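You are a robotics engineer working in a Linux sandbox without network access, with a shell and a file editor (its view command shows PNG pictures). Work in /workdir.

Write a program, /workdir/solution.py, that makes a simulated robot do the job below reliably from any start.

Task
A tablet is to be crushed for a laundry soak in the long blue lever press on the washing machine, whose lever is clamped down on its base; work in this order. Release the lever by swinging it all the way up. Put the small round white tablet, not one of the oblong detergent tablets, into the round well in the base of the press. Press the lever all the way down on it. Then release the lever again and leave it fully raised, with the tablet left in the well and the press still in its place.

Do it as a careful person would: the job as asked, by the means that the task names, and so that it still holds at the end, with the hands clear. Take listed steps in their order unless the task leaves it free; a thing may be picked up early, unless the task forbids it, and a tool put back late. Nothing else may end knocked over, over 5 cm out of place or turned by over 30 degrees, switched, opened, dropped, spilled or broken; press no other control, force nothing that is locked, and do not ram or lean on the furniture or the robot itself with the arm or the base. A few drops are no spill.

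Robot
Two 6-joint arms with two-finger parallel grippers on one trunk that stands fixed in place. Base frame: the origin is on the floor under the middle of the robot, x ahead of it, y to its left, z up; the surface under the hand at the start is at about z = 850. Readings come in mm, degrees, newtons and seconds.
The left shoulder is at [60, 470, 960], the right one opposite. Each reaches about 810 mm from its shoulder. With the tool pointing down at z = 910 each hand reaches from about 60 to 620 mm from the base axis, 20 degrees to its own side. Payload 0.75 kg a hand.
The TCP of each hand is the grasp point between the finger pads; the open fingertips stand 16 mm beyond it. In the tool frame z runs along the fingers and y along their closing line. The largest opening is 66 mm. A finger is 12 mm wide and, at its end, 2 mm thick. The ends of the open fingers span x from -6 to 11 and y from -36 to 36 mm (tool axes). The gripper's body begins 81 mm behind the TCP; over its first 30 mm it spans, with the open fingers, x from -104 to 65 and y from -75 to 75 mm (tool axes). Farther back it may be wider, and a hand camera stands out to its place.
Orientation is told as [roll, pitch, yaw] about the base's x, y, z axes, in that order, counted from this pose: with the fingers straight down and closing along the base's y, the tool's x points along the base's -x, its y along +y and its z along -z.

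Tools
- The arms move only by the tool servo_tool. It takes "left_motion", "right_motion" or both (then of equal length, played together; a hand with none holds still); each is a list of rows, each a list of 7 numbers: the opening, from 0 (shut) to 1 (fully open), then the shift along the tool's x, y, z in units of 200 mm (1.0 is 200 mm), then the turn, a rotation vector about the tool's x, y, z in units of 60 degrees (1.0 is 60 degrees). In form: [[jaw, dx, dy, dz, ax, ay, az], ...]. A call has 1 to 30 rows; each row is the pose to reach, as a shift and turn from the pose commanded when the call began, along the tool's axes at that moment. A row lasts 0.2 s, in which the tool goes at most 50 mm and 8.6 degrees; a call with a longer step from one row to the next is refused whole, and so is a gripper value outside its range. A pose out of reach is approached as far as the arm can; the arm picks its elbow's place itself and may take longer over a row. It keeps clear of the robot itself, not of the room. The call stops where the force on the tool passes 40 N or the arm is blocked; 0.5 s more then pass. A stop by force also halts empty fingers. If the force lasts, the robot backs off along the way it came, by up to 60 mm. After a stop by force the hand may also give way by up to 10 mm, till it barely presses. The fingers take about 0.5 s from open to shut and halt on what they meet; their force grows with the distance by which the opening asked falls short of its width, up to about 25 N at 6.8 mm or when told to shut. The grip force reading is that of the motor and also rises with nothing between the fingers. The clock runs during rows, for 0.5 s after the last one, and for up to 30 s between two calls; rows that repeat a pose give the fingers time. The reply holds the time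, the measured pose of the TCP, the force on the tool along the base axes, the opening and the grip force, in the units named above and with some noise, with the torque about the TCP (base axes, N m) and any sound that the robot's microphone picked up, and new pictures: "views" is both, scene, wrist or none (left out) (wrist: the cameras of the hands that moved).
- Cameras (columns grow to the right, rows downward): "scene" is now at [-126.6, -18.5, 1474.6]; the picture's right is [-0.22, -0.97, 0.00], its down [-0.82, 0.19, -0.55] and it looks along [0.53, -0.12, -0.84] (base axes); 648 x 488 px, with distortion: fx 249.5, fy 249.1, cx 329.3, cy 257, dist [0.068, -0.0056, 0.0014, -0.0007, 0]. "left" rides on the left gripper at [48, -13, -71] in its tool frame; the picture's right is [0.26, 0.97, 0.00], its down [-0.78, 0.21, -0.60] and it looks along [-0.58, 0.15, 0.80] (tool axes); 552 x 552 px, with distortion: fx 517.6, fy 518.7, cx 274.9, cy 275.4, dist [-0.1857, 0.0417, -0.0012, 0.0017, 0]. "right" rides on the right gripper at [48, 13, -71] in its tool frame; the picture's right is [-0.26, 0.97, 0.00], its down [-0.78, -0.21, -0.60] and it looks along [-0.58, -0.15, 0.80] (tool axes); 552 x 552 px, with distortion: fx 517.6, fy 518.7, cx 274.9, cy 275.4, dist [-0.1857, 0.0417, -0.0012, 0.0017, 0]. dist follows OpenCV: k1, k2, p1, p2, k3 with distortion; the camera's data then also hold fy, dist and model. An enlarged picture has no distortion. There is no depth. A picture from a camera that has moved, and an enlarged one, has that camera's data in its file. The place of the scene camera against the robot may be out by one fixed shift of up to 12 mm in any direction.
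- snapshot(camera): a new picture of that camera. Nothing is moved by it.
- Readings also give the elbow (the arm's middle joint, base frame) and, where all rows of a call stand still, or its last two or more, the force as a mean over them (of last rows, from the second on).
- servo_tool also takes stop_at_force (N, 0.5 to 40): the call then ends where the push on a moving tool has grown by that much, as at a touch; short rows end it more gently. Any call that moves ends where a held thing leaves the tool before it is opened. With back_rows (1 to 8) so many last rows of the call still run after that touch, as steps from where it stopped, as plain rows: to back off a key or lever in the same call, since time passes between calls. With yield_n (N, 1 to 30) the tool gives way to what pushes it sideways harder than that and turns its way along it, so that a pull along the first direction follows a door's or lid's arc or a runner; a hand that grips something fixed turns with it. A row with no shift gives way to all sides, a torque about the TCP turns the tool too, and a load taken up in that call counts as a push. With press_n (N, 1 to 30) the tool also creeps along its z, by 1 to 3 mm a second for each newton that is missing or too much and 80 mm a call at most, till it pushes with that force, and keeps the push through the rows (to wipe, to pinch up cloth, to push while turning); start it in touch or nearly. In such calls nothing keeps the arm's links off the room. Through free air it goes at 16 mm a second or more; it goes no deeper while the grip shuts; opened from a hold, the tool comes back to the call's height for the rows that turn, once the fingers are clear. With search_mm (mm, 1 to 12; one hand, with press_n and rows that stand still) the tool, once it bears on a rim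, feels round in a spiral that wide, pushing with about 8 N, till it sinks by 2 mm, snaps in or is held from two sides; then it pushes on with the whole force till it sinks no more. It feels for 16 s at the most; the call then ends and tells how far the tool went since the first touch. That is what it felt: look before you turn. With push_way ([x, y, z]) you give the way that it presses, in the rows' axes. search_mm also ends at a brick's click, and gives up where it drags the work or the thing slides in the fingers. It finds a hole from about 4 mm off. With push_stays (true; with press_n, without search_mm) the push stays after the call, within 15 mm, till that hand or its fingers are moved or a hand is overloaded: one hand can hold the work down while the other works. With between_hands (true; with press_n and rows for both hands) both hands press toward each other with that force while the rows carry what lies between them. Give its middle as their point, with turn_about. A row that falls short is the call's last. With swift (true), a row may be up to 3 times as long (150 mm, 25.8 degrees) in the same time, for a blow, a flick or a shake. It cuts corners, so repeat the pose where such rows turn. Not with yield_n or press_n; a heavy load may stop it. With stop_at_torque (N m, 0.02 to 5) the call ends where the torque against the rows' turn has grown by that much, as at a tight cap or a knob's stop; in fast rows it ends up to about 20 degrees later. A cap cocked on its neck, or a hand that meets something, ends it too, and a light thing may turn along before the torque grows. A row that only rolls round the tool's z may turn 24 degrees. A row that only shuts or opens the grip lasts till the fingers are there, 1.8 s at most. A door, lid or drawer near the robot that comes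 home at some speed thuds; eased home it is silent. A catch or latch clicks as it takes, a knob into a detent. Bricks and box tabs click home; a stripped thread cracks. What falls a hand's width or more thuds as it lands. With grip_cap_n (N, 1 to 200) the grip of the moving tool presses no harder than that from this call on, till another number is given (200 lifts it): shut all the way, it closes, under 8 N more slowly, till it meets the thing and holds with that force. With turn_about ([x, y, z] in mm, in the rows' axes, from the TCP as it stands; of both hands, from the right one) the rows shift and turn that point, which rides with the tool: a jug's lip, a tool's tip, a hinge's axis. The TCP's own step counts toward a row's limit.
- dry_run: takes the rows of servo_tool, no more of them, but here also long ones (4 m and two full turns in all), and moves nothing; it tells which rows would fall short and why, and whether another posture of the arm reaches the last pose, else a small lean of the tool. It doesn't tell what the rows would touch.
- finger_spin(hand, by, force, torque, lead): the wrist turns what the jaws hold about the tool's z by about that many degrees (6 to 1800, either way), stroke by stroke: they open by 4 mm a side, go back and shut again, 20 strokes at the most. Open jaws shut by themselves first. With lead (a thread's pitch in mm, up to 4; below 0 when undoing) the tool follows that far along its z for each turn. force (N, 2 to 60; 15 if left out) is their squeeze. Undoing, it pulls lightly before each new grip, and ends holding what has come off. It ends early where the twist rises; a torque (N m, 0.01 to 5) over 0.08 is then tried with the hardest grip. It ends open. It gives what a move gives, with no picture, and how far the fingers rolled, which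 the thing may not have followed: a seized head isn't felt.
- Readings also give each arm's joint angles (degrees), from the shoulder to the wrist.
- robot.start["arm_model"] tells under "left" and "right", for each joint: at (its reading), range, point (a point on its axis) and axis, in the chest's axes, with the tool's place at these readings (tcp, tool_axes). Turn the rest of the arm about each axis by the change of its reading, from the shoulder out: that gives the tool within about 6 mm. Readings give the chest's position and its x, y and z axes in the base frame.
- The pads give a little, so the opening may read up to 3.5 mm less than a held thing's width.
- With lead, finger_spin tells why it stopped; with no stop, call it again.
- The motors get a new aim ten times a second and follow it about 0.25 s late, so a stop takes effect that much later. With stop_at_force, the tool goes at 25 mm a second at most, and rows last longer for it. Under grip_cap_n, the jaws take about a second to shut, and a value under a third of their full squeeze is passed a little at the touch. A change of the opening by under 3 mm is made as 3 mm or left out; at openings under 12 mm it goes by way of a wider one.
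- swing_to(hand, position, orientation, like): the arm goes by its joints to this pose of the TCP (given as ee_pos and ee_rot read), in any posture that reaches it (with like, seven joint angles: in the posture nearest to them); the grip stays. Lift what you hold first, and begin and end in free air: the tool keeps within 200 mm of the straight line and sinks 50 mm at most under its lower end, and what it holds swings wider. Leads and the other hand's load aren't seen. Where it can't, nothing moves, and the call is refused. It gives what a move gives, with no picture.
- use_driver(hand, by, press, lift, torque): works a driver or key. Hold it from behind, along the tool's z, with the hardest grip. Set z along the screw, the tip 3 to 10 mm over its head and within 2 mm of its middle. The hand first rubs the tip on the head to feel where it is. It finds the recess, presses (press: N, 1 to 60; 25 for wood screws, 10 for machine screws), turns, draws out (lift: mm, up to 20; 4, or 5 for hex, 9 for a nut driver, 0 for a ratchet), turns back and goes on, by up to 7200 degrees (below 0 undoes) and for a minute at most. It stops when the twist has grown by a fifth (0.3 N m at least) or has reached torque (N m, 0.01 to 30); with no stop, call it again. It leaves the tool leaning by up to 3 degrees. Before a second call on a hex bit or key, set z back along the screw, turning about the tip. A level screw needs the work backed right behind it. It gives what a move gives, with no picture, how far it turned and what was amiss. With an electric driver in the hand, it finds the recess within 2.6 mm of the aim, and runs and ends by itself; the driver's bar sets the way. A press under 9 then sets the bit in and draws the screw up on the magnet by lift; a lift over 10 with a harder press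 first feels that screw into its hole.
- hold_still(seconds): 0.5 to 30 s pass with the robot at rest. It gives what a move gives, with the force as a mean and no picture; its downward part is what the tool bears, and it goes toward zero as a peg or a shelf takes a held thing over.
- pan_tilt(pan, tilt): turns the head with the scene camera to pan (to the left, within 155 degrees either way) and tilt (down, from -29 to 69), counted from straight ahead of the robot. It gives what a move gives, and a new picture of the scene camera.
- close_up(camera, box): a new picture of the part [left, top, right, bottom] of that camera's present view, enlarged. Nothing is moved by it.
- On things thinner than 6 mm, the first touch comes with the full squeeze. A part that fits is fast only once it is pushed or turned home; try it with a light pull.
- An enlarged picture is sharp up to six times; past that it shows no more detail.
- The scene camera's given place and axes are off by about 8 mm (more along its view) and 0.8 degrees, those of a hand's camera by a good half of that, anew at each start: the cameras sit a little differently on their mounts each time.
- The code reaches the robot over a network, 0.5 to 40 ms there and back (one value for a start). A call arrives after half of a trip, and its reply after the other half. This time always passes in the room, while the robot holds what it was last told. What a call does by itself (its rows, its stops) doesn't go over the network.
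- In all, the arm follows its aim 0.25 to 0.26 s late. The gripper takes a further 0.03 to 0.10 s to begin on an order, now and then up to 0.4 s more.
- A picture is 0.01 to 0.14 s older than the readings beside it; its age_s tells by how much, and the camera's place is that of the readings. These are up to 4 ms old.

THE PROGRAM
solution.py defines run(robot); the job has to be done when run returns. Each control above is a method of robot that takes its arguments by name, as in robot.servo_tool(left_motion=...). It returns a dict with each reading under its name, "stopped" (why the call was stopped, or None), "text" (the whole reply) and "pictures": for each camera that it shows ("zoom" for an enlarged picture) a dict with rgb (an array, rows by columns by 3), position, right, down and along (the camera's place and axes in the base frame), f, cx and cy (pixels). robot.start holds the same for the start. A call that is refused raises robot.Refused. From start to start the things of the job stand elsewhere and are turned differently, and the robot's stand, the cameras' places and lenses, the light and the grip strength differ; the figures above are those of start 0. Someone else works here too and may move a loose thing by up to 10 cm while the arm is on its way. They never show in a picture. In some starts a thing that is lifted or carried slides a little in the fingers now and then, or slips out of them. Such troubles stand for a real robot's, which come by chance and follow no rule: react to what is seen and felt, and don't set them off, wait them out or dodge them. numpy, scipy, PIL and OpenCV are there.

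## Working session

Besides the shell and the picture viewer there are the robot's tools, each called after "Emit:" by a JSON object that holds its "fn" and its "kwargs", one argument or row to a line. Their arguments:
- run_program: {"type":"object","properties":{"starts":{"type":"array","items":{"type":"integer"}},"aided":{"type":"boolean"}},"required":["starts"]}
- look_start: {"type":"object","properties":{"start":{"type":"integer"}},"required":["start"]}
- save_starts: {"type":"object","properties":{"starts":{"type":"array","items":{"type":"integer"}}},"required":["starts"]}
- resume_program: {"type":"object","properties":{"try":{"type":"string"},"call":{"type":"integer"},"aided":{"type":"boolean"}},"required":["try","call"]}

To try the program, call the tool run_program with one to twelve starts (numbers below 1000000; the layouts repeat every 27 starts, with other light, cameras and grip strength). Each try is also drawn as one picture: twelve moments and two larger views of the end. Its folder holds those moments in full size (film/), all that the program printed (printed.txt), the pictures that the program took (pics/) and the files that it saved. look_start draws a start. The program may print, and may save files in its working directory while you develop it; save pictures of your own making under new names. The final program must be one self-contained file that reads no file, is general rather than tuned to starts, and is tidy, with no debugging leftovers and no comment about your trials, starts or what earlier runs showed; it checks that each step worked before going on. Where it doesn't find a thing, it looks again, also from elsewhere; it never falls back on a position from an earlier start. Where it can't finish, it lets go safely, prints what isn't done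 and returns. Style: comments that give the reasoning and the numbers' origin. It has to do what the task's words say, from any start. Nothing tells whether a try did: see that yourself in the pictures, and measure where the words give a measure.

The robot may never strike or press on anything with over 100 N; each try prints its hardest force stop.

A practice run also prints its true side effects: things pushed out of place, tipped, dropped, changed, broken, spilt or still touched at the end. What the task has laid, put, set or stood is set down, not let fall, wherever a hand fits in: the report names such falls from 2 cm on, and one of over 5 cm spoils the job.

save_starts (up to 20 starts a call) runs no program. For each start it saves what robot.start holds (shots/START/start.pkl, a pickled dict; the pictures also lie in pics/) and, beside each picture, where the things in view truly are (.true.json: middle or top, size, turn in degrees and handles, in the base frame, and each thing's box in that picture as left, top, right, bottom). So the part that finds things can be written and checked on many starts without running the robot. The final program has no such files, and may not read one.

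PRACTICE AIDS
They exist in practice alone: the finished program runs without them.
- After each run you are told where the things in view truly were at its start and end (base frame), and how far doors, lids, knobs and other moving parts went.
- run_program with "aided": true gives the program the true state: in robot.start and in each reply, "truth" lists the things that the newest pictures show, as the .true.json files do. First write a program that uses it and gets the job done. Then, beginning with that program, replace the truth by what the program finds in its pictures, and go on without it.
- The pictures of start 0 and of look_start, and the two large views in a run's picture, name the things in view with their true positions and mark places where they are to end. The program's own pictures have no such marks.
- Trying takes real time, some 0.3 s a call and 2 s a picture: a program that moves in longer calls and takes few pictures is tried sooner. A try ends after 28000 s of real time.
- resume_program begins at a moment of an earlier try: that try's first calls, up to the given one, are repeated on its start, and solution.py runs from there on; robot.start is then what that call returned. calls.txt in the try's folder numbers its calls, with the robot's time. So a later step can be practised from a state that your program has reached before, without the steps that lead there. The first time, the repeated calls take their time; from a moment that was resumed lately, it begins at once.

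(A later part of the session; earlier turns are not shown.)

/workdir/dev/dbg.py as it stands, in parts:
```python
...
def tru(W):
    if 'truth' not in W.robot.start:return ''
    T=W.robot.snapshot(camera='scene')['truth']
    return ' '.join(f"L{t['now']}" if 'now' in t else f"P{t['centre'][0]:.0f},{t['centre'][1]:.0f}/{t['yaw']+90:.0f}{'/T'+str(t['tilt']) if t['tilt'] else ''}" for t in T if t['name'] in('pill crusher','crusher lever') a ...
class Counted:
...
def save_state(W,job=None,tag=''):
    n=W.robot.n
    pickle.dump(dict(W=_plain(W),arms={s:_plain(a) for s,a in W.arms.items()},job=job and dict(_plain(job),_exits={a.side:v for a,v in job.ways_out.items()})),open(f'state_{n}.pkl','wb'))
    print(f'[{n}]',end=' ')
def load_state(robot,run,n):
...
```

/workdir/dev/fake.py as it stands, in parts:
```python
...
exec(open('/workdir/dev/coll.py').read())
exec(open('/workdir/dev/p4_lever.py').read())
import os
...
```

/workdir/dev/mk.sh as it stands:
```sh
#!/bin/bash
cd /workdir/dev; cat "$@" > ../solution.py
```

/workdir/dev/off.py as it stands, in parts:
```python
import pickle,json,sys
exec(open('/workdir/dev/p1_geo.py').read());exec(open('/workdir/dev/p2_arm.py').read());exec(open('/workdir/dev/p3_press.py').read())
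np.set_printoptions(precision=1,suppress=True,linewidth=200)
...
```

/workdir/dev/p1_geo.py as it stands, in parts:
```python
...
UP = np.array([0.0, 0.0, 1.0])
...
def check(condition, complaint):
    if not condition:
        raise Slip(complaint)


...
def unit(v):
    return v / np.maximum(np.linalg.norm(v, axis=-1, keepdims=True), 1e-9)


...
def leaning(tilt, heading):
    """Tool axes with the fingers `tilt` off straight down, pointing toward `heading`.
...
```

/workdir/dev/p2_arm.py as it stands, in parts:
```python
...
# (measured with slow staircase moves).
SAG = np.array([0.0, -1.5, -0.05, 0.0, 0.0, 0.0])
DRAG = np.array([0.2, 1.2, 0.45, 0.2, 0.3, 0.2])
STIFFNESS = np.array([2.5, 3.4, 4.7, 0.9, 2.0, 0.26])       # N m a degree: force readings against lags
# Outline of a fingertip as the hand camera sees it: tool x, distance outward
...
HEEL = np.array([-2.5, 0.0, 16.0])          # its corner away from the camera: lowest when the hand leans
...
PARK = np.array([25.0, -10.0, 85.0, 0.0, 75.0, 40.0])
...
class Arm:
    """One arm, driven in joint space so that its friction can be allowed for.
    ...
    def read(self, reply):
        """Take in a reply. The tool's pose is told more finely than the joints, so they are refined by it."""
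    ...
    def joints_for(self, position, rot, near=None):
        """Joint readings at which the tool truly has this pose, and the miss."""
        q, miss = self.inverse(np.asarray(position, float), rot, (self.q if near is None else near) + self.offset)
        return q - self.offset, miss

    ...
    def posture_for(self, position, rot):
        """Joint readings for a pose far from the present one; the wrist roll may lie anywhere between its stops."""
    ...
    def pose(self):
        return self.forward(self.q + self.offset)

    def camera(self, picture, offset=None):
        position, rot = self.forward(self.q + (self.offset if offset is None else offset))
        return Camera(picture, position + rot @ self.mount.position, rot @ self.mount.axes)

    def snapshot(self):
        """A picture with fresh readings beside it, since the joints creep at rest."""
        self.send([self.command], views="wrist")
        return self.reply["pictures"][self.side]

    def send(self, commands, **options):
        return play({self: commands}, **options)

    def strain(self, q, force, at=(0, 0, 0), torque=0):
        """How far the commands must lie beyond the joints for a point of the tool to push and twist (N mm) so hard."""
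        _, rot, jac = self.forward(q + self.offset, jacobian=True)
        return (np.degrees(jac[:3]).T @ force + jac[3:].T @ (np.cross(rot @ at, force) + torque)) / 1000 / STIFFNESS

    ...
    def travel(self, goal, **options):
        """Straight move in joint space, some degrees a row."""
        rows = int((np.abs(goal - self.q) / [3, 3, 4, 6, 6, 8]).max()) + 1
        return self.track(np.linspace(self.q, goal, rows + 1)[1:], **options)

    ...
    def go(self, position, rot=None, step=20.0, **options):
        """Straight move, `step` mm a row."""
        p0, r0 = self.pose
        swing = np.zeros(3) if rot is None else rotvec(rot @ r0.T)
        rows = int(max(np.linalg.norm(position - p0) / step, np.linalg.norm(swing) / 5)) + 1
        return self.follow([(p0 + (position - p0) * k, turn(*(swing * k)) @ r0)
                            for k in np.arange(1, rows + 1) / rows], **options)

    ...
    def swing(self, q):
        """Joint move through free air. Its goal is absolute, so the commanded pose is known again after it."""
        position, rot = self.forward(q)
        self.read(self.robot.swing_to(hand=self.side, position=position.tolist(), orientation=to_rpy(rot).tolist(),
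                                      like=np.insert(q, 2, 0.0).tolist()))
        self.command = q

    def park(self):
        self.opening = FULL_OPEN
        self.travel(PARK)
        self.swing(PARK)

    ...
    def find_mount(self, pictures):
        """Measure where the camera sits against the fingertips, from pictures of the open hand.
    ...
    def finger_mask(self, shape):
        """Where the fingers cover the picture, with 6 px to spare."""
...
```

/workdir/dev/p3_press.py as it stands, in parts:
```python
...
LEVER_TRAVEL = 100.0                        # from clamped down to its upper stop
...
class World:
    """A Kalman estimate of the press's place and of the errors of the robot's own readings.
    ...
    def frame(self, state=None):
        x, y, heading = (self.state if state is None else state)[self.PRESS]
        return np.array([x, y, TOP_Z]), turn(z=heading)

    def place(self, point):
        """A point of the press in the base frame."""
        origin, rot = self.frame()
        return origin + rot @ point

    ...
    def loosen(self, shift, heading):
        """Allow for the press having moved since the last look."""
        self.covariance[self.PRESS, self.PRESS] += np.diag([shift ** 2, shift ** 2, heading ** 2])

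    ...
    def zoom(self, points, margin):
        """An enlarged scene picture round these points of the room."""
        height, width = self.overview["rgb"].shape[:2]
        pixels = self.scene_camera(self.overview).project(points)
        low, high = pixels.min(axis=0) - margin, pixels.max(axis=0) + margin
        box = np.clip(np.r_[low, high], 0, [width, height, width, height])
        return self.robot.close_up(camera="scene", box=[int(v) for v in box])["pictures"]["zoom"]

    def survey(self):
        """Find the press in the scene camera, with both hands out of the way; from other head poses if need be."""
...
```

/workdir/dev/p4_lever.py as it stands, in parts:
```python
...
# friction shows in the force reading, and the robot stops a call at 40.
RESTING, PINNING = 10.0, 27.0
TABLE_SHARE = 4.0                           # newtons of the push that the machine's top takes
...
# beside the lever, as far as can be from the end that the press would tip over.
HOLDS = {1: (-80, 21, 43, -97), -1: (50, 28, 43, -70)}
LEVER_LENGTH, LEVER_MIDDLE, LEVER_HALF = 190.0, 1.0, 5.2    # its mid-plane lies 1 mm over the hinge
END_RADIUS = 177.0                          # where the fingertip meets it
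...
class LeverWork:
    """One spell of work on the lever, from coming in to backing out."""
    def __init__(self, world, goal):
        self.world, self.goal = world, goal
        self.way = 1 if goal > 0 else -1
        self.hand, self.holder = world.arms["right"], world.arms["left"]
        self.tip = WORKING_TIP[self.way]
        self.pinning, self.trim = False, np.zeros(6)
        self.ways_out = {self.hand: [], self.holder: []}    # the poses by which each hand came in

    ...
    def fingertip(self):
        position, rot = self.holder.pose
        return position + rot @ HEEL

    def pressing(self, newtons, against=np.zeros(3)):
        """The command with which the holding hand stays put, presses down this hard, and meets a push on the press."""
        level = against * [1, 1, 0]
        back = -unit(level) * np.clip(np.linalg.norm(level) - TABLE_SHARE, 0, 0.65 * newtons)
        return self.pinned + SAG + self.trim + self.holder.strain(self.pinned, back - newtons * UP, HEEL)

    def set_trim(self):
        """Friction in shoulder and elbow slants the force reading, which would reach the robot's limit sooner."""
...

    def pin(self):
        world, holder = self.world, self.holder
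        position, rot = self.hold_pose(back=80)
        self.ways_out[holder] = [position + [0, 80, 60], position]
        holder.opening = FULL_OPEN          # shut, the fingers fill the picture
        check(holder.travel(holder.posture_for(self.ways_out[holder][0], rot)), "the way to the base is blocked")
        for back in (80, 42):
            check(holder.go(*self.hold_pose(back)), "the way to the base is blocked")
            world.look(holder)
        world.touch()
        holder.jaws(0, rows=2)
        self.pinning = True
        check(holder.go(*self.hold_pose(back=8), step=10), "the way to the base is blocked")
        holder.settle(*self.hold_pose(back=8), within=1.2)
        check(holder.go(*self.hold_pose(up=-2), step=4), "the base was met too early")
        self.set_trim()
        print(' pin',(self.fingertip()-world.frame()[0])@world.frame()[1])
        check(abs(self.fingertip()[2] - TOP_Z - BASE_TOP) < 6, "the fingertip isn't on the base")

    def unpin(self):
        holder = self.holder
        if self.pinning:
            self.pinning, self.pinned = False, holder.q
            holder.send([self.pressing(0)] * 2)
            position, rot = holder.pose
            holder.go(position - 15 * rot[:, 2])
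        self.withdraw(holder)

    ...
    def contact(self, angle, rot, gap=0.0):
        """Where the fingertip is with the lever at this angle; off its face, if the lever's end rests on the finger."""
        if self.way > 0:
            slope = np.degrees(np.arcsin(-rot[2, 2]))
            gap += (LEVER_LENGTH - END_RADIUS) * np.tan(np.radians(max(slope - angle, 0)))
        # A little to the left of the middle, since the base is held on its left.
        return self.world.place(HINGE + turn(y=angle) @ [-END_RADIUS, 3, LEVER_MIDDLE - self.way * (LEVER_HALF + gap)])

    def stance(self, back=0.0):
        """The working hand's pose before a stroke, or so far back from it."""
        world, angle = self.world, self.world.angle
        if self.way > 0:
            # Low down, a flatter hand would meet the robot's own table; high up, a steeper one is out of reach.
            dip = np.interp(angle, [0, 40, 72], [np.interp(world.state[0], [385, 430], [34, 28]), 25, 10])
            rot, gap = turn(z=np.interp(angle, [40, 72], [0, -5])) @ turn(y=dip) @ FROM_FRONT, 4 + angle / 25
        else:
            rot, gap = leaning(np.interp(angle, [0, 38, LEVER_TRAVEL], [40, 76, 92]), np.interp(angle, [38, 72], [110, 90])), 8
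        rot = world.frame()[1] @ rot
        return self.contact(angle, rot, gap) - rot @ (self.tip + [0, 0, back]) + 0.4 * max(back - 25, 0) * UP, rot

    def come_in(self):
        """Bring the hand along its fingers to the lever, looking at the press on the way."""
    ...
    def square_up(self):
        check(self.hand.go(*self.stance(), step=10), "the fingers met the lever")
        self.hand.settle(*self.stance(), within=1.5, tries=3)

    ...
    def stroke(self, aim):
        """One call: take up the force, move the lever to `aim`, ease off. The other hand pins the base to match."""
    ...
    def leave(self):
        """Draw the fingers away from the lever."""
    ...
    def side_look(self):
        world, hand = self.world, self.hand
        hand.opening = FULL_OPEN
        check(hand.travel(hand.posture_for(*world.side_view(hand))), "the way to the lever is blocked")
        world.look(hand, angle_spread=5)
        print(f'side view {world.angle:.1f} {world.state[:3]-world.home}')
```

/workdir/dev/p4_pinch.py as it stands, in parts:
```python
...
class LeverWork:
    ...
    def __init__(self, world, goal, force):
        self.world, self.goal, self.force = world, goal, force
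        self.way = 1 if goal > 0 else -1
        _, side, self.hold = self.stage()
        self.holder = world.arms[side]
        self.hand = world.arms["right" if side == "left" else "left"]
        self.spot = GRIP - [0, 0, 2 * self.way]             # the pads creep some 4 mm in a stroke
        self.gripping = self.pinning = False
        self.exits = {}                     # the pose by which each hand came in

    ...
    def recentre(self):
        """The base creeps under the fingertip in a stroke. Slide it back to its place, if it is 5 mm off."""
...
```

Emit:
{"fn": "resume_program", "kwargs": {
  "try": "054_start8",
  "call": 30,
  "aided": true
}}

```text
start 8: the program ran to its end; ended at 65 s after 29 calls; force stops 0; side effects: pill crusher is still touched; picture: runs/059_start8/film.png
truly, at the start (base frame, mm): crusher lever middle [487.0, 3.0, 885.0], turned to 0.0 degrees (shut -100.0, open 0.0); tablet middle [480.0, -117.0, 879.0], turned 90.0 degrees; pill crusher top [520.0, 3.0, 863.0], turned -90.0 degrees; gall soap bar middle [480.0, -117.0, 863.0], turned 90.0 degrees; button middle [500.0, 103.0, 852.0], turned 90.0 degrees; pill crusher middle [490.0, 3.0, 872.0], turned -90.0 degrees; washing machine program dial middle [349.0, -115.0, 776.0], turned to -0.0 degrees (shut 0.0, open 315.0); washing machine soap drawer middle [440.0, 66.0, 770.0], slid to 0.0 (shut 0.0, open 200.0); tumble dryer start button middle [337.0, 255.0, 760.0], slid to -0.0 (shut 0.0, open 2.0); washing machine power button middle [357.0, -270.0, 760.0], slid to -0.0 (shut 0.0, open 2.0)
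truly, at the end (base frame, mm): crusher lever middle [487.0, 4.0, 886.0], turned to -0.1 degrees (shut -100.0, open 0.0); pill crusher top [519.0, 4.0, 863.0], turned -90.0 degrees; pill crusher middle [489.0, 4.0, 872.0], turned -90.0 degrees; washing machine soap drawer middle [440.0, 66.0, 770.0], slid to 0.0 (shut 0.0, open 200.0); button middle [500.0, 103.0, 852.0], turned 90.0 degrees; gall soap bar middle [480.0, -117.0, 863.0], turned 90.0 degrees; dosing cup middle [650.0, 143.0, 880.0], turned 90.0 degrees; cleaning cloth middle [518.0, 352.0, 853.0], its own corners [[629.0, 238.0, 854.0], [634.0, 455.0, 853.0], [414.0, 462.0, 854.0], [409.0, 244.0, 853.0]], 100% lying open; laundry liquid bottle middle [750.0, 23.0, 959.0], turned -90.0 degrees; sponge middle [550.0, -330.0, 866.0]; bottle cap middle [750.0, 23.0, 1063.0], turned -90.0 degrees; tablet tub middle [770.0, -197.0, 872.0], turned 90.0 degrees; detergent tablet middle [791.0, -167.0, 861.0], turned 96.0 degrees
truly, parts that move: crusher lever turns from -100 (shut) to 0 (open) degrees: 0 at the start, -0.1 to 0 on the way, -0.1 at the end; washing machine program dial turns from 0 (shut) to 315 (open) degrees: -0 at the start, -0 to -0 on the way, -0 at the end; washing machine soap drawer slides from 0 (shut) to 200 (open) mm: 0 at the start, 0 to 0 on the way, 0 at the end; tumble dryer start button slides from 0 (shut) to 2 (open) mm: -0 at the start, -0 to -0 on the way, -0 at the end; washing machine power button slides from 0 (shut) to 2 (open) mm: -0 at the start, -0 to -0 on the way, -0 at the end
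------------------------------------------------------------------------------------------------------------------------------------------------------------------------------------------------------------------------------------------------------------------------------------------------------------------------------------------------------------------------------------------------------------------------------------------------------------------------------------------------------------------------------------------------------------------------------------------------------------------------------------------------------------------------------------------------------------------------------------------------------------------------------------------------------------------------------------------------------------------------------------------------------------------------------------------------------------------------------------------------------------------------------------------------------------------------------------------------------------------------------------------------------------------------------------------------------------------------------------------------------------------------------------------------------------------------------------------------------------------------------------------------------------------------------------------------------------------------------------------------------------------------------------------------------------------------------------------------------------------------------------------------------------------------------------------------------------------------------------------------------------------------------------------------------------------------------------------------------------------------------------------------------------------------------------------------------------------------------------------------------------------------------------------------------------------------------------------------------------------------------------------------------------------------------------------------------------------------------------------------------------------------------------------------------------------------------------------------------------------------------------------------------------------------------------------------------------------------------------------------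---------------------------------------------------------------------------------------------------
```

```bash
cd /workdir; head -n -1 runs/059*/printed.txt
```

```text
same F [13.5  0.7 19.9] lag [-0.06, 3.36, 0.75] dq [  6 -14  13 -28 -17  17]
same F [13.3  0.6 19.5] lag [-0.07, 3.39, 0.7] dq [  7 -17  18 -26 -23   8]
same F [12.6  0.5 19.8] lag [-0.07, 3.39, 0.7] dq [  7 -17  19 -26 -23   8]
tiny F [11.9  0.7 20. ] lag [-0.1, 3.44, 0.61] dq [ 10 -22  27 -22 -37   5]
tiny F [11.2  0.2 19.5] lag [-0.1, 3.44, 0.61] dq [ 10 -22  27 -22 -37   5]
tiny F [ 4.8  0.7 19.8] lag [-0.1, 3.44, 0.61] dq [ 10 -22  27 -22 -37   5]
tiny F [11.5  0.  19.6] lag [-0.1, 3.44, 0.61] dq [ 10 -22  27 -22 -37   5]
tiny F [ 9.9 -0.3 19. ] lag [-0.12, 3.48, 0.53] dq [ 12 -26  36 -19 -51   2]
tiny F [10.1 -0.6 19.1] lag [-0.12, 3.48, 0.53] dq [ 12 -26  36 -19 -51   2]
tiny F [ 9.2  0.1 20.1] lag [-0.12, 3.48, 0.53] dq [ 12 -26  36 -19 -51   2]
tiny F [ 7.9  0.7 20.1] lag [-0.11, 3.46, 0.56] dq [ 11 -25  32 -20 -42  -4]
roll F [-3.4 -2.2 17.6] lag [-0.1, 3.46, 0.57] dq [ 10 -24  32 -21 -39 141]
roll F [ 0.  -1.2 19.1] lag [-0.12, 3.48, 0.6] dq [ 12 -26  29 -39 -38  63]
roll F [ 6.1 -0.4 18.5] lag [-0.12, 3.5, 0.58] dq [ 12 -28  30 -39 -37 158]
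roll F [ 5.4 -1.5 19.1] lag [-0.13, 3.45, 0.7] dq [ 13 -23  19 -57 -26 -14]
roll F [-0.9 -1.1 18.2] lag [-0.13, 3.48, 0.64] dq [ 13 -26  24 -56 -32 159]
roll F [-0.4 -2.3 18.5] lag [-0.11, 3.46, 0.71] dq [ 11 -24  18 -60 -22  39]
sq F [-0.4 -3.  19.8] lag [-0.09, 3.45, 0.65] dq [  9 -23  24 -41 -24  20]
26 F [ 7.1  0.6 26.1] lag [-0.12, 4.43, 0.94] dq [ 12 -24  21 -57 -27  28]
push0 R[ 1.5  2.1 -0.8] F [ 6.6  0.1 26.2] lag [-0.12, 4.42, 0.93] dq [ 12 -23  22 -56 -28  27]
push0.3 R[ 3.1 10.2 -5.1] F [ 7.   0.  26.2] lag [-0.1, 4.39, 0.99] dq [ 10 -20  16 -58 -18  22]
push0.6 R[  2.3  15.6 -12.3] F [ 5.8 -0.6 26.3] lag [-0.12, 4.42, 0.93] dq [ 12 -24  22 -56 -31  19]
push0.8 R[ -0.7   9.9 -17.1] F [ 7.1  0.6 26.5] lag [-0.13, 4.44, 0.91] dq [ 13 -26  24 -56 -31  20]
push0.6 R[  1.2  11.5 -13.1] F [ 5.6  0.2 25.9] lag [-0.13, 4.44, 0.91] dq [ 13 -26  24 -56 -32  20]
push0.3 R[ 1.5  8.6 -7.3] F [ 6.1 -0.  26.2] lag [-0.14, 4.43, 0.93] dq [ 14 -25  22 -57 -32  22]
push0 R[ 2.1  4.8 -0.9] F [ 6.5  0.8 25.8] lag [-0.13, 4.44, 0.91] dq [ 13 -26  24 -56 -31  20]
```

```bash
cd /workdir/dev; python - <<'E'
import re
s=open('p2_arm.py').read()
s=s.replace("STIFFNESS = np.array([2.5, 3.4, 4.7, 0.9, 2.0, 0.26])","STIFFNESS = np.array([2.5, 3.4, 8.0, 0.9, 2.0, 0.26])")
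s=s.replace("SAG = np.array([0.0, -1.5, -0.05, 0.0, 0.0, 0.0])","SAG = np.array([0.0, -1.5, -0.15, 0.0, 0.0, 0.0])")
open('p2_arm.py','w').write(s)
s=open('p4_lever.py').read()
a=s.index("        return self.pinned + SAG + self.trim");b=s.index("    def pin(self)")
s=s[:a]+'''        down, back = (self.holder.strain(self.pinned, force, HEEL) for force in (-newtons * UP, back))
        # The elbow is stiff enough unaided, and its share would bring the force reading near the limit.
        return self.pinned + SAG + down + back * [1, 1, 0, 1, 1, 1]

    def rest(self):
        self.pinned = self.holder.q
        self.holder.send([self.pressing(RESTING)] * 2)

'''+s[b:]
s=s.replace("        self.set_trim()\n","        self.rest()\n        self.rest()\n")
s=s.replace("self.pinning, self.trim = False, np.zeros(6)","self.pinning = False")
open('p4_lever.py','w').write(s)
E
cat > e37.py <<'E'
def run(robot):
    W,j=load_state(robot,'054_start8',30);j.rest()
    try:
        for a in(38,72,103):j.square_up();j.stroke(a)
        j.leave();j.unpin();j.side_look();save_state(W,j)
        j=LeverWork(W,0);j.pin();j.come_in();save_state(W,j)
        for a in(72,38,-3):j.square_up();j.stroke(a)
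        j.leave();j.unpin();j.side_look()
    except Slip as e:print(e)
E
./mk.sh p1_geo.py p2_arm.py p3_press.py p4_lever.py dbg.py e37.py
```

```text
(no output)
```

Emit:
{"fn": "resume_program", "kwargs": {
  "try": "054_start8",
  "call": 30,
  "aided": true
}}

```text
start 8: the program ran to its end; ended at 61 s after 14 calls; force stops 0; side effects: pill crusher was pushed out of place; picture: runs/060_start8/film.png
truly, at the start (base frame, mm): crusher lever middle [487.0, 3.0, 885.0], turned to 0.0 degrees (shut -100.0, open 0.0); tablet middle [480.0, -117.0, 879.0], turned 90.0 degrees; pill crusher top [520.0, 3.0, 863.0], turned -90.0 degrees; gall soap bar middle [480.0, -117.0, 863.0], turned 90.0 degrees; button middle [500.0, 103.0, 852.0], turned 90.0 degrees; pill crusher middle [490.0, 3.0, 872.0], turned -90.0 degrees; washing machine program dial middle [349.0, -115.0, 776.0], turned to -0.0 degrees (shut 0.0, open 315.0); washing machine soap drawer middle [440.0, 66.0, 770.0], slid to 0.0 (shut 0.0, open 200.0); tumble dryer start button middle [337.0, 255.0, 760.0], slid to -0.0 (shut 0.0, open 2.0); washing machine power button middle [357.0, -270.0, 760.0], slid to -0.0 (shut 0.0, open 2.0)
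truly, at the end (base frame, mm): crusher lever middle [665.0, -7.0, 964.0], turned to -70.3 degrees (shut -100.0, open 0.0); pill crusher top [644.0, -11.0, 863.0], turned -78.0 degrees; washing machine soap drawer middle [440.0, 66.0, 770.0], slid to 0.0 (shut 0.0, open 200.0); bottle cap middle [750.0, 23.0, 1063.0], turned -90.0 degrees; gall soap bar middle [480.0, -117.0, 863.0], turned 90.0 degrees; washing machine program dial middle [349.0, -115.0, 776.0], turned to -0.0 degrees (shut 0.0, open 315.0); laundry liquid bottle middle [750.0, 23.0, 959.0], turned -90.0 degrees; pill crusher middle [615.0, -17.0, 872.0], turned -78.0 degrees; dosing cup middle [650.0, 143.0, 880.0], turned 90.0 degrees; washer tap middle [883.0, -50.0, 1020.0], turned to 90.0 degrees (shut 0.0, open 90.0); cleaning cloth middle [518.0, 352.0, 853.0], its own corners [[629.0, 238.0, 854.0], [634.0, 455.0, 853.0], [414.0, 462.0, 854.0], [409.0, 244.0, 853.0]], 100% lying open; detergent tablet middle [791.0, -167.0, 861.0], turned 96.0 degrees; tablet tub middle [770.0, -197.0, 872.0], turned 90.0 degrees; spray bottle trigger middle [857.0, -261.0, 1075.0], turned to -0.0 degrees (shut 0.0, open 20.0); detergent tablet middle [791.0, -227.0, 861.0], turned 90.0 degrees; sponge middle [550.0, -330.0, 866.0]
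truly, parts that move: crusher lever turns from -100 (shut) to 0 (open) degrees: 0 at the start, -70.3 to 0 on the way, -70.3 at the end; washing machine program dial turns from 0 (shut) to 315 (open) degrees: -0 at the start, -0 to -0 on the way, -0 at the end; washing machine soap drawer slides from 0 (shut) to 200 (open) mm: 0 at the start, 0 to 0 on the way, 0 at the end; tumble dryer start button slides from 0 (shut) to 2 (open) mm: -0 at the start, -0 to -0 on the way, -0 at the end; washing machine power button slides from 0 (shut) to 2 (open) mm: -0 at the start, -0 to -0 on the way, -0 at the end; washer tap turns from 0 (shut) to 90 (open) degrees: 90 at the start, 90 to 90 on the way, 90 at the end; spray bottle trigger turns from 0 (shut) to 20 (open) degrees: -0 at the start, -0 to -0 on the way, -0 at the end
0>38 f3300 H[-0.7 -0.6  0. ] d[ 0.1  0.   0.6  0.1 -0.   0.3] L-37.1 P489,3/0
38>72 f3300 H[-2.5 -1.7 -0.1] d[-0.1  0.1  0.3  0.2  0.2 -0.1] L-66.9 P507,3/4
72>103 f3300 H[ -8.6   0.1 -11.9] d[0.2 0.2 0.3 0.  0.5 0.1] L-70.3 P615,-17/12
the hold on the base gave way
```

```bash
cd /workdir; ls runs | tail -12; cat runs/053*/printed.txt; ls runs/060_start8/film; cat mont.py
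```

```text
049_start8
050_start8
051_start8
052_start8
053_start8
054_start8
055_start8
056_start8
057_start8
058_start8
059_start8
060_start8
R [10.9 12.  27.8] [ -0.1  -0.1 -25.8] L0.0 P491,4/0
[40] 49 -105 90 0 z13 0:0.1,-0.0(0.0,0.1,15) 4:3.2,0.7(4.6,1.5,13) 6:3.2,0.5(7.5,2.6,12) 8:10.3,-2.4(1.9,-2.1,14) L0.0 P491,3/0
40 -90 0 0 z12 0:0.0,0.0(0.0,0.0,15) 4:0.1,-0.0(5.4,1.7,14) 6:0.2,-0.0(6.2,0.4,15) 8:0.9,0.3(8.6,1.2,11) 10:1.8,0.1(11.9,2.9,12) 12:2.8,0.2(10.8,-0.3,14) 15:4.9,-0.4(11.9,-1.5,14) L0.0 P490,3/0
40 -60 0 0 z12 0:0.0,0.1(-0.5,-0.6,16) 4:0.4,0.3(10.2,6.8,0) 6:1.2,0.1(9.4,4.1,8) 8:1.5,0.2(9.4,2.0,12) 10:2.1,0.3(-3.7,-14.4,43) 12:3.5,0.2(17.9,7.6,-5) 15:6.0,-0.2(6.5,-7.5,16) L0.0 P490,3/0
40 -90 0 66 z12 0:-0.0,0.0(0.0,0.0,15) 4:0.2,-0.0(6.3,2.9,12) 6:0.4,0.1(7.2,1.5,14) 8:1.2,0.0(10.0,3.0,11) 10:2.2,0.1(11.2,2.4,12) 12:2.9,-0.0(12.9,2.5,11) 15:5.3,0.1(12.9,-0.1,11) L0.0 P489,3/0
00_39s.png
01_44s.png
02_44s.png
03_48s.png
04_55s.png
05_55s.png
06_55s.png
07_55s.png
08_61s.png
09_61s.png
10_61s.png
11_61s.png
import sys
from PIL import Image, ImageDraw
def mont(files,out,cols=3,size=None):
    ims=[Image.open(f).convert('RGB') for f in files]
    if size: ims=[i.resize((size,int(size*i.height/i.width)),Image.LANCZOS) for i in ims]
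    w=max(i.width for i in ims);h=max(i.height for i in ims)
    rows=(len(ims)+cols-1)//cols
    M=Image.new('RGB',(w*min(cols,len(ims)),h*rows))
    for k,i in enumerate(ims):
        ImageDraw.Draw(i).text((3,3),'/'.join(files[k].split('/')[-3::2]),fill=(255,0,0))
        M.paste(i,(w*(k%cols),h*(k//cols)))
    M.save(out)
if __name__=='__main__':
    mont(sys.argv[4:],sys.argv[1],int(sys.argv[2]),int(sys.argv[3]) or None)
```

View /workdir/runs/060_start8/film.png

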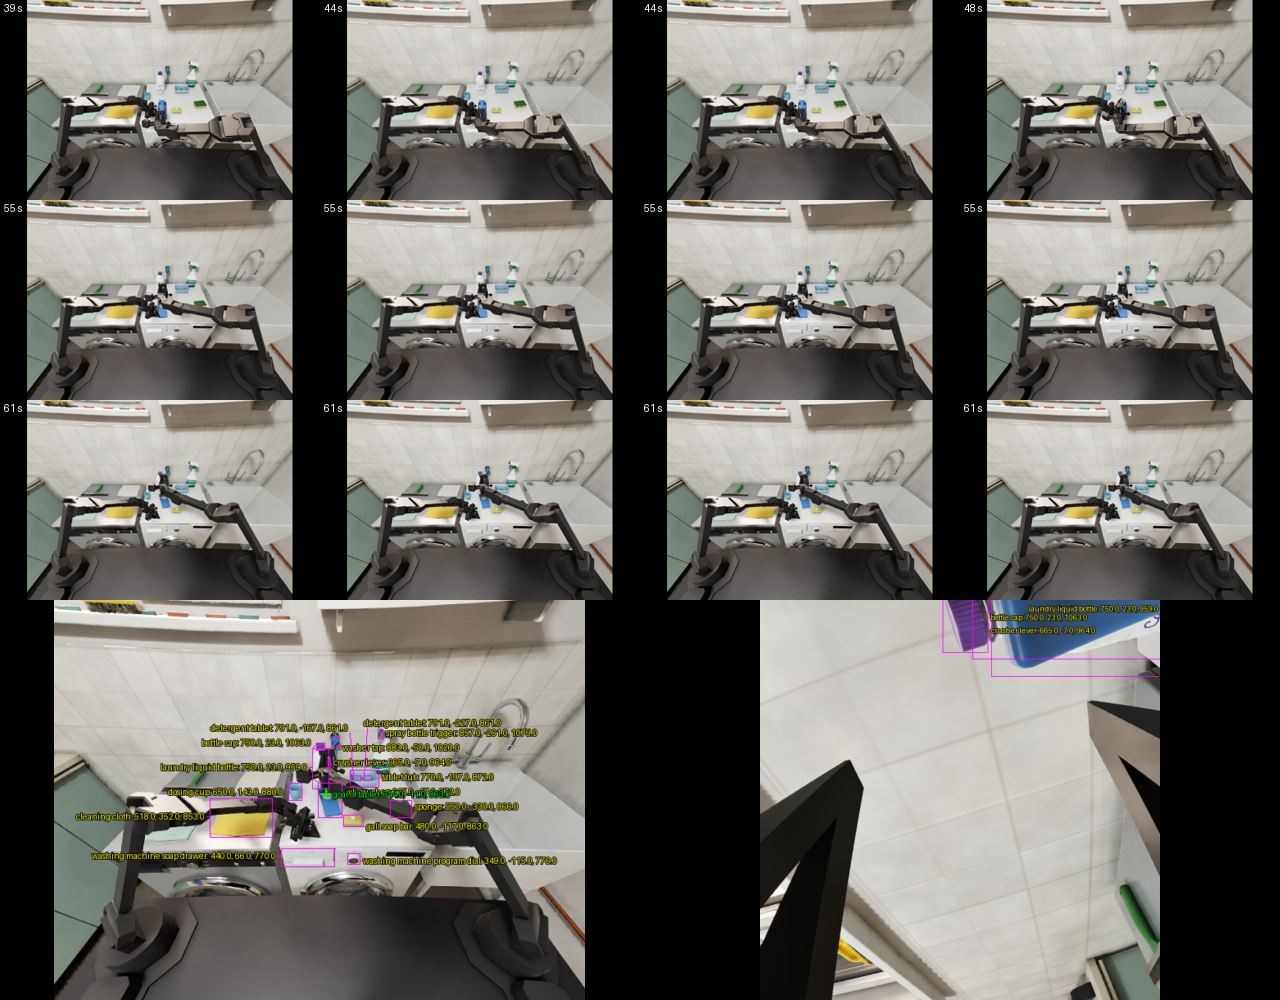

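```bash
cd /workdir/dev; sed -i 's/HOLDS = {1: (-80, 21, 43, -97)/HOLDS = {1: (-45, 21, 43, -97)/; s/RESTING, PINNING = 10.0, 27.0/RESTING, PINNING = 10.0, 30.0/' p4_lever.py; python t_plan.py
cat > e37.py <<'E'
def run(robot):
    W,j=load_state(robot,'054_start8',30);j.unpin();j.pin();save_state(W,j)
    try:
        for a in(38,72,88,103):j.square_up();save_state(W,j);j.stroke(a)
        j.leave();j.unpin();j.side_look();save_state(W,j)
        j=LeverWork(W,0);j.pin();j.come_in();save_state(W,j)
        for a in(72,38,-3):j.square_up();j.stroke(a)
        j.leave();j.unpin();j.side_look()
    except Slip as e:print(e)
E
./mk.sh p1_geo.py p2_arm.py p3_press.py p4_lever.py dbg.py e37.py
```

```text
(383, 0) t=111  ['38:h-1,d-1', '72:h3,d7', '104:h5,d8', '72:h113,d-2', '38:h112,d20', '-3:h105,d53']
 square_+/r-lever:3fing1 square_-/r-lever:7fing1
(400, -50) t=110  ['38:h-1,d-3', '72:h4,d7', '104:h8,d8', '72:h113,d-2', '38:h113,d20', '-3:h114,d53']
 square_+/r-lever:4fing1 square_-/r-lever:7fing1
(490, 3) t=110  ['38:h-1,d-5', '72:h7,d6', '104:h12,d8', '72:h113,d-2', '38:h113,d20', '-3:h116,d53']
 square_+/r-lever:4fing1 square_-/r-lever:7fing1
(401, 50) t=112  ['38:h-1,d-3', '72:h3,d7', '104:h5,d8', '72:h113,d-2', '38:h112,d20', '-3:h101,d53']
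 square_+/r-lever:4fing1 square_-/r-lever:7fing1
(462, 50) t=110  ['38:h-1,d-5', '72:h5,d6', '104:h8,d8', '72:h113,d-2', '38:h112,d20', '-3:h109,d53']
 square_+/r-lever:4fing1 square_-/r-lever:7fing1
(475, -50) t=110  ['38:h-1,d-5', '72:h7,d6', '104:h14,d8', '72:h113,d-2', '38:h114,d20', '-3:h119,d53']
 square_+/r-lever:4fing1 square_-/r-lever:7fing1
```

Emit:
{"fn": "resume_program", "kwargs": {
  "try": "054_start8",
  "call": 30,
  "aided": true
}}

```text
start 8: the program ran to its end; ended at 120 s after 55 calls; force stops 0; side effects: pill crusher is still touched; picture: runs/061_start8/film.png
truly, at the start (base frame, mm): crusher lever middle [487.0, 3.0, 885.0], turned to 0.0 degrees (shut -100.0, open 0.0); tablet middle [480.0, -117.0, 879.0], turned 90.0 degrees; pill crusher top [520.0, 3.0, 863.0], turned -90.0 degrees; gall soap bar middle [480.0, -117.0, 863.0], turned 90.0 degrees; button middle [500.0, 103.0, 852.0], turned 90.0 degrees; pill crusher middle [490.0, 3.0, 872.0], turned -90.0 degrees; washing machine program dial middle [349.0, -115.0, 776.0], turned to -0.0 degrees (shut 0.0, open 315.0); washing machine soap drawer middle [440.0, 66.0, 770.0], slid to 0.0 (shut 0.0, open 200.0); tumble dryer start button middle [337.0, 255.0, 760.0], slid to -0.0 (shut 0.0, open 2.0); washing machine power button middle [357.0, -270.0, 760.0], slid to -0.0 (shut 0.0, open 2.0)
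truly, at the end (base frame, mm): crusher lever middle [594.0, 7.0, 968.0], turned to -98.4 degrees (shut -100.0, open 0.0); pill crusher top [533.0, 3.0, 863.0], turned -86.0 degrees; pill crusher middle [503.0, 1.0, 872.0], turned -86.0 degrees; button middle [500.0, 103.0, 852.0], turned 90.0 degrees; dosing cup middle [650.0, 143.0, 880.0], turned 90.0 degrees; washing machine soap drawer middle [440.0, 66.0, 770.0], slid to 0.0 (shut 0.0, open 200.0); gall soap bar middle [480.0, -117.0, 863.0], turned 90.0 degrees; bottle cap middle [750.0, 23.0, 1063.0], turned -90.0 degrees; laundry liquid bottle middle [750.0, 23.0, 959.0], turned -90.0 degrees; washing machine program dial middle [349.0, -115.0, 776.0], turned to -0.0 degrees (shut 0.0, open 315.0); tablet tub middle [770.0, -197.0, 872.0], turned 90.0 degrees; washer tap middle [883.0, -50.0, 1020.0], turned to 90.0 degrees (shut 0.0, open 90.0); detergent tablet middle [791.0, -167.0, 861.0], turned 96.0 degrees; spray bottle trigger middle [857.0, -261.0, 1075.0], turned to -0.0 degrees (shut 0.0, open 20.0); cleaning cloth middle [518.0, 352.0, 853.0], its own corners [[629.0, 238.0, 854.0], [634.0, 455.0, 853.0], [414.0, 462.0, 854.0], [409.0, 244.0, 853.0]], 100% lying open; sponge middle [550.0, -330.0, 866.0]
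truly, parts that move: crusher lever turns from -100 (shut) to 0 (open) degrees: 0 at the start, -98.4 to 0 on the way, -98.4 at the end; washing machine program dial turns from 0 (shut) to 315 (open) degrees: -0 at the start, -0 to -0 on the way, -0 at the end; washing machine soap drawer slides from 0 (shut) to 200 (open) mm: 0 at the start, 0 to 0 on the way, 0 at the end; tumble dryer start button slides from 0 (shut) to 2 (open) mm: -0 at the start, -0 to -0 on the way, -0 at the end; washing machine power button slides from 0 (shut) to 2 (open) mm: -0 at the start, -0 to -0 on the way, -0 at the end; tumble dryer program dial turns from 0 (shut) to 315 (open) degrees: -0 at the start, -0 to -0 on the way, -0 at the end; washer tap turns from 0 (shut) to 90 (open) degrees: 90 at the start, 90 to 90 on the way, 90 at the end; spray bottle trigger turns from 0 (shut) to 20 (open) degrees: -0 at the start, -0 to -0 on the way, -0 at the end
 pin [-45.8  20.9   8.8]
[45] [47] -1>38 f3300 H[-0.4 -1.1 -0.2] d[-0.2 -0.1  0.2 -0.  -0.5  0. ] L-37.9 P489,3/1
[51] 38>72 f3300 H[-0.7 -0.9  0. ] d[-0.   0.   0.2  0.3 -0.1  0. ] L-71.0 P494,2/2
[55] 72>88 f3300 H[-0.4  0.   0. ] d[-0.2 -0.1  0.4 -0.  -0.2 -0. ] L-84.9 P499,2/3
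[61] 88>103 f3300 H[-0.8 -0.8  0.3] d[ 0.  -0.1 -0.9  0.6  0.3 -0.9] L-98.3 P502,2/4
side view 99.6 [11.2  2.   4.5]
[71]  pin [50.4 27.5 12.5]
the right hand can't reach [ 594.  -35. 1067.]
```

```bash
cd /workdir/dev; grep -n "def recentre" -A32 p4_pinch.py; grep -n "def back_out" -A22 p4_pinch.py; cat ../runs/061_start8/printed.txt; ls ../runs/061_start8/
```

```text
113:    def recentre(self):
114-        """The base creeps under the fingertip in a stroke. Slide it back to its place, if it is 5 mm off."""
115-        world, holder = self.world, self.holder
116-        way = np.r_[(world.home - world.state[World.PRESS])[:2], 0]
117-        if np.linalg.norm(way) < 5:
118-            return
119-        way, tip = unit(way) * min(np.linalg.norm(way), 25), self.fingertip()
120-        goal = holder.joints_for(holder.pose[0] + way, holder.pose[1])[0]
121-        lag = SAG + np.clip(4 * (goal - holder.q), -DRAG, DRAG)
122-        force = -11 * UP + SLIDING * (11 + WEIGHT) * unit(way)
123-        commands = np.linspace(holder.q, goal, 3 + int(np.linalg.norm(way) / 5))[1:] + lag + holder.strain(goal, force, HEEL)
124-        undisturbed = holder.send([*commands, commands[-1]])
125-        holder.send([holder.q + SAG + holder.strain(holder.q, -RESTING * UP, HEEL)] * 2)
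126-        world.state[:2] += (self.fingertip() - tip)[:2]
127-        world.loosen(3, 1)
128-        print('  drag',way[:2],(self.fingertip() - tip),tru(world))
129-        check(undisturbed, "the press wouldn't slide")
130-        self.face_lever()
131-
132-    def pinch(self):
133-        hand, pose = self.hand, self.lever_pose(self.tilts()[0])
134-        hand.opening, self.gripping = 46, True              # 8 mm either side of the lever
135-        check(hand.go(*pose, step=10), "the fingers met the lever")
136-        hand.settle(*pose, within=1.2)
137-        hand.jaws(0)
138-        check(25 < hand.width < 35, "the lever isn't between the fingers")
139-
140-    def let_go(self):
141-        hand = self.hand
142-        if self.gripping:
143-            self.gripping = False
144-            hand.jaws(50)
145-            hand.go(hand.pose[0] - 50 * hand.pose[1][:, 2])
147:    def back_out(self):
148-        self.let_go()
149-        self.unpin()
150-        if self.holder in self.exits:
151-            self.holder.go(self.exits[self.holder][0])
152-            self.holder.park()
153-        if self.hand in self.exits:
154-            self.hand.opening = FULL_OPEN
155-            self.hand.go(*self.exits[self.hand])
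156-
157-    def fingertip(self):
158-        position, rot = self.holder.pose
159-        return position + rot @ HEEL
160-
161-    def grip(self):
162-        """Where the pads are about the hinge: the lever's angle, their radius, their distance from its plane."""
163-        position, rot = self.hand.pose
164-        x, y, z = (position + rot @ PAD - self.world.place(HINGE)) @ self.world.frame()[1]
165-        return np.degrees(np.arctan2(z, -x) - self.spot[2] / -self.spot[0]), np.hypot(x, z), y
166-
167-    def stroke(self, aim):
168-        """One call: take up the force, move the lever to `aim`, ease off.
169-
 pin [-45.8  20.9   8.8]
[45] [47] -1>38 f3300 H[-0.4 -1.1 -0.2] d[-0.2 -0.1  0.2 -0.  -0.5  0. ] L-37.9 P489,3/1
[51] 38>72 f3300 H[-0.7 -0.9  0. ] d[-0.   0.   0.2  0.3 -0.1  0. ] L-71.0 P494,2/2
[55] 72>88 f3300 H[-0.4  0.   0. ] d[-0.2 -0.1  0.4 -0.  -0.2 -0. ] L-84.9 P499,2/3
[61] 88>103 f3300 H[-0.8 -0.8  0.3] d[ 0.  -0.1 -0.9  0.6  0.3 -0.9] L-98.3 P502,2/4
side view 99.6 [11.2  2.   4.5]
[71]  pin [50.4 27.5 12.5]
the right hand can't reach [ 594.  -35. 1067.]
calls.txt
film
film.png
fit_01_left.png
fit_02_left.png
fit_03_right.png
fit_04_left.png
fit_05_left.png
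fit_06_right.png
look_01.pkl
look_02.pkl
look_03.pkl
look_04.pkl
look_05.pkl
look_06.pkl
pics
printed.txt
solution.py
state_45.pkl
state_47.pkl
state_51.pkl
state_55.pkl
state_61.pkl
state_71.pkl
```

```bash
cd /workdir/dev; python - <<'E'
s=open('p4_lever.py').read()
s=s.replace("np.interp(angle, [38, 72], [110, 90])), 8","np.interp(angle, [38, 72, LEVER_TRAVEL], [110, 90, 85])), 8")
s=s.replace("""        rot = world.frame()[1] @ rot
        return self.contact""","""        return self.contact""")
s=s.replace('''    def unpin(self):''','''    def recentre(self):
        """The base creeps under the fingertip in a stroke. Slide it back to its place, if it is 5 mm off."""
        world, holder = self.world, self.holder
        way = np.r_[(world.home - world.state[World.PRESS])[:2], 0]
        if np.linalg.norm(way) < 5:
            return
        tip = self.fingertip()
        goal = holder.joints_for(holder.pose[0] + way, holder.pose[1])[0]
        lag = SAG + np.clip(4 * (goal - holder.q), -DRAG, DRAG)
        force = -RESTING * UP + 2.5 * unit(way)
        commands = np.linspace(holder.q, goal, 3 + int(np.linalg.norm(way) / 5))[1:] + lag + holder.strain(goal, force, HEEL)
        undisturbed = holder.send([*commands, commands[-1]])
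        self.rest()
        world.state[:2] += (self.fingertip() - tip)[:2]
        world.loosen(3, 2)
        print('  drag',way[:2],(self.fingertip() - tip),tru(world))
        check(undisturbed, "the press wouldn't slide")

    def unpin(self):''')
s=s.replace("[-END_RADIUS, 3,","[-END_RADIUS, 5,")
open('p4_lever.py','w').write(s)
E
cat > e38.py <<'E'
def run(robot):
    W,j=load_state(robot,'061_start8',71)
    try:
        j=LeverWork(W,0);j.pin();j.recentre();j.come_in();save_state(W,j)
        for a in(72,38,-3):j.square_up();save_state(W,j);j.stroke(a)
        j.leave();j.unpin();j.side_look();save_state(W,j)
    except Slip as e:print(e)
E
./mk.sh p1_geo.py p2_arm.py p3_press.py p4_lever.py dbg.py e38.py
```

```text
(no output)
```

Emit:
{"fn": "resume_program", "kwargs": {
  "try": "061_start8",
  "call": 71,
  "aided": true
}}

```text
start 8: the program ran to its end; ended at 156 s after 40 calls; force stops 0; side effects: none; picture: runs/062_start8/film.png
truly, at the start (base frame, mm): crusher lever middle [487.0, 3.0, 885.0], turned to 0.0 degrees (shut -100.0, open 0.0); tablet middle [480.0, -117.0, 879.0], turned 90.0 degrees; pill crusher top [520.0, 3.0, 863.0], turned -90.0 degrees; gall soap bar middle [480.0, -117.0, 863.0], turned 90.0 degrees; button middle [500.0, 103.0, 852.0], turned 90.0 degrees; pill crusher middle [490.0, 3.0, 872.0], turned -90.0 degrees; washing machine program dial middle [349.0, -115.0, 776.0], turned to -0.0 degrees (shut 0.0, open 315.0); washing machine soap drawer middle [440.0, 66.0, 770.0], slid to 0.0 (shut 0.0, open 200.0); tumble dryer start button middle [337.0, 255.0, 760.0], slid to -0.0 (shut 0.0, open 2.0); washing machine power button middle [357.0, -270.0, 760.0], slid to -0.0 (shut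 0.0, open 2.0)
truly, at the end (base frame, mm): crusher lever middle [482.0, 2.0, 885.0], turned to 0.0 degrees (shut -100.0, open 0.0); tablet middle [480.0, -117.0, 879.0], turned 90.0 degrees; pill crusher top [515.0, 4.0, 863.0], turned -86.0 degrees; button middle [500.0, 103.0, 852.0], turned 90.0 degrees; dosing cup middle [650.0, 143.0, 880.0], turned 90.0 degrees; gall soap bar middle [480.0, -117.0, 863.0], turned 90.0 degrees; pill crusher middle [485.0, 2.0, 872.0], turned -86.0 degrees; cleaning cloth middle [518.0, 352.0, 853.0], its own corners [[629.0, 238.0, 854.0], [634.0, 455.0, 853.0], [414.0, 462.0, 854.0], [409.0, 244.0, 853.0]], 100% lying open; sponge middle [550.0, -330.0, 866.0]; washing machine soap drawer middle [440.0, 66.0, 770.0], slid to 0.0 (shut 0.0, open 200.0); laundry liquid bottle middle [750.0, 23.0, 959.0], turned -90.0 degrees; bottle cap middle [750.0, 23.0, 1063.0], turned -90.0 degrees; washing machine program dial middle [349.0, -115.0, 776.0], turned to -0.0 degrees (shut 0.0, open 315.0); face cloth middle [777.0, 352.0, 853.0], its own corners [[877.0, 249.0, 853.0], [882.0, 446.0, 854.0], [684.0, 452.0, 854.0], [678.0, 255.0, 854.0]], 100% lying open; tablet tub middle [770.0, -197.0, 872.0], turned 90.0 degrees; detergent tablet middle [791.0, -167.0, 861.0], turned 96.0 degrees
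truly, parts that move: crusher lever turns from -100 (shut) to 0 (open) degrees: 0 at the start, -99.3 to 0 on the way, 0 at the end; washing machine program dial turns from 0 (shut) to 315 (open) degrees: -0 at the start, -0 to -0 on the way, -0 at the end; washing machine soap drawer slides from 0 (shut) to 200 (open) mm: 0 at the start, 0 to 0 on the way, 0 at the end; tumble dryer start button slides from 0 (shut) to 2 (open) mm: -0 at the start, -0 to -0 on the way, -0 at the end; washing machine power button slides from 0 (shut) to 2 (open) mm: -0 at the start, -0 to -0 on the way, -0 at the end; tumble dryer program dial turns from 0 (shut) to 315 (open) degrees: -0 at the start, -0 to -0 on the way, -0 at the end; washer tap turns from 0 (shut) to 90 (open) degrees: 90 at the start, 90 to 90 on the way, 90 at the end; spray bottle trigger turns from 0 (shut) to 20 (open) degrees: -0 at the start, -0 to -0 on the way, -0 at the end
 pin [51.4 27.4 12.6]
  drag [-13.3   1.4] [-14.8   1.6  -0. ] L-99.2 P489,2/4
[92] [94] 97>72 f3300 H[-0.6 -0.2  0. ] d[-0.2 -0.   0.2 -0.6  0.1  0.1] L-73.2 P486,2/3
[98] 72>38 f3300 H[-0.5 -0.8 -0.2] d[-0.2  0.1 -0.1 -0.5 -0.1 -0.2] L-38.2 P486,1/4
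[102] 38>-3 f3300 H[-0.7  1.   0.1] d[-0.  -0.8 -0.3 -0.3  0.1  0.1] L0.0 P485,2/4
side view -0.2 [-7.7  2.5  5.6]
[111]
```

```bash
cd /workdir/dev; cat > e39.py <<'E'
def run(robot):
    robot=Counted(robot)
    T=[t for t in robot.start['truth'] if t['name']=='tablet']
    arms={s:Arm(robot,s) for s in('left','right')};W=World(robot,arms)
    for s,a in arms.items():
        a.swing(PARK);a.find_mount([robot.start['pictures'][s],a.snapshot()])
    W.survey();W.friction=3300
    j=LeverWork(W,100);j.side_look();R=arms['right'];R.park()
    T=np.array([t for t in robot.snapshot(camera='scene')['truth'] if t['name']=='tablet'][0]['centre'])
    D=dict(T=T,state=W.state.copy(),P=W.frame())
    D['zoom']=W.zoom([W.place([x,y,20]) for x in(-120,100) for y in(-230,-20)],0)
    D['zoom6']=W.zoom([T],25)
    D['looks']=[]
    rot=leaning(30,28)
    p=W.place([-10,-120,29])
    R.travel(R.posture_for(p-rot@[0,0,150],rot))
    for back in(150,90,40):
        R.go(p-rot@[0,0,back],rot);pic=R.snapshot();c=R.camera(pic)
        D['looks'].append(dict(pic=pic,pos=c.position,axes=c.axes,mask=R.finger_mask((552,552)),pose=R.pose))
        Image.fromarray(pic['rgb']).save(f'tab_{back}.png')
    Image.fromarray(D['zoom']['rgb']).save('tab_z.png');Image.fromarray(D['zoom6']['rgb']).save('tab_z6.png')
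    pickle.dump(D,open('tab.pkl','wb'))
E
./mk.sh p1_geo.py p2_arm.py p3_press.py p4_lever.py dbg.py e39.py
```

```text
(no output)
```

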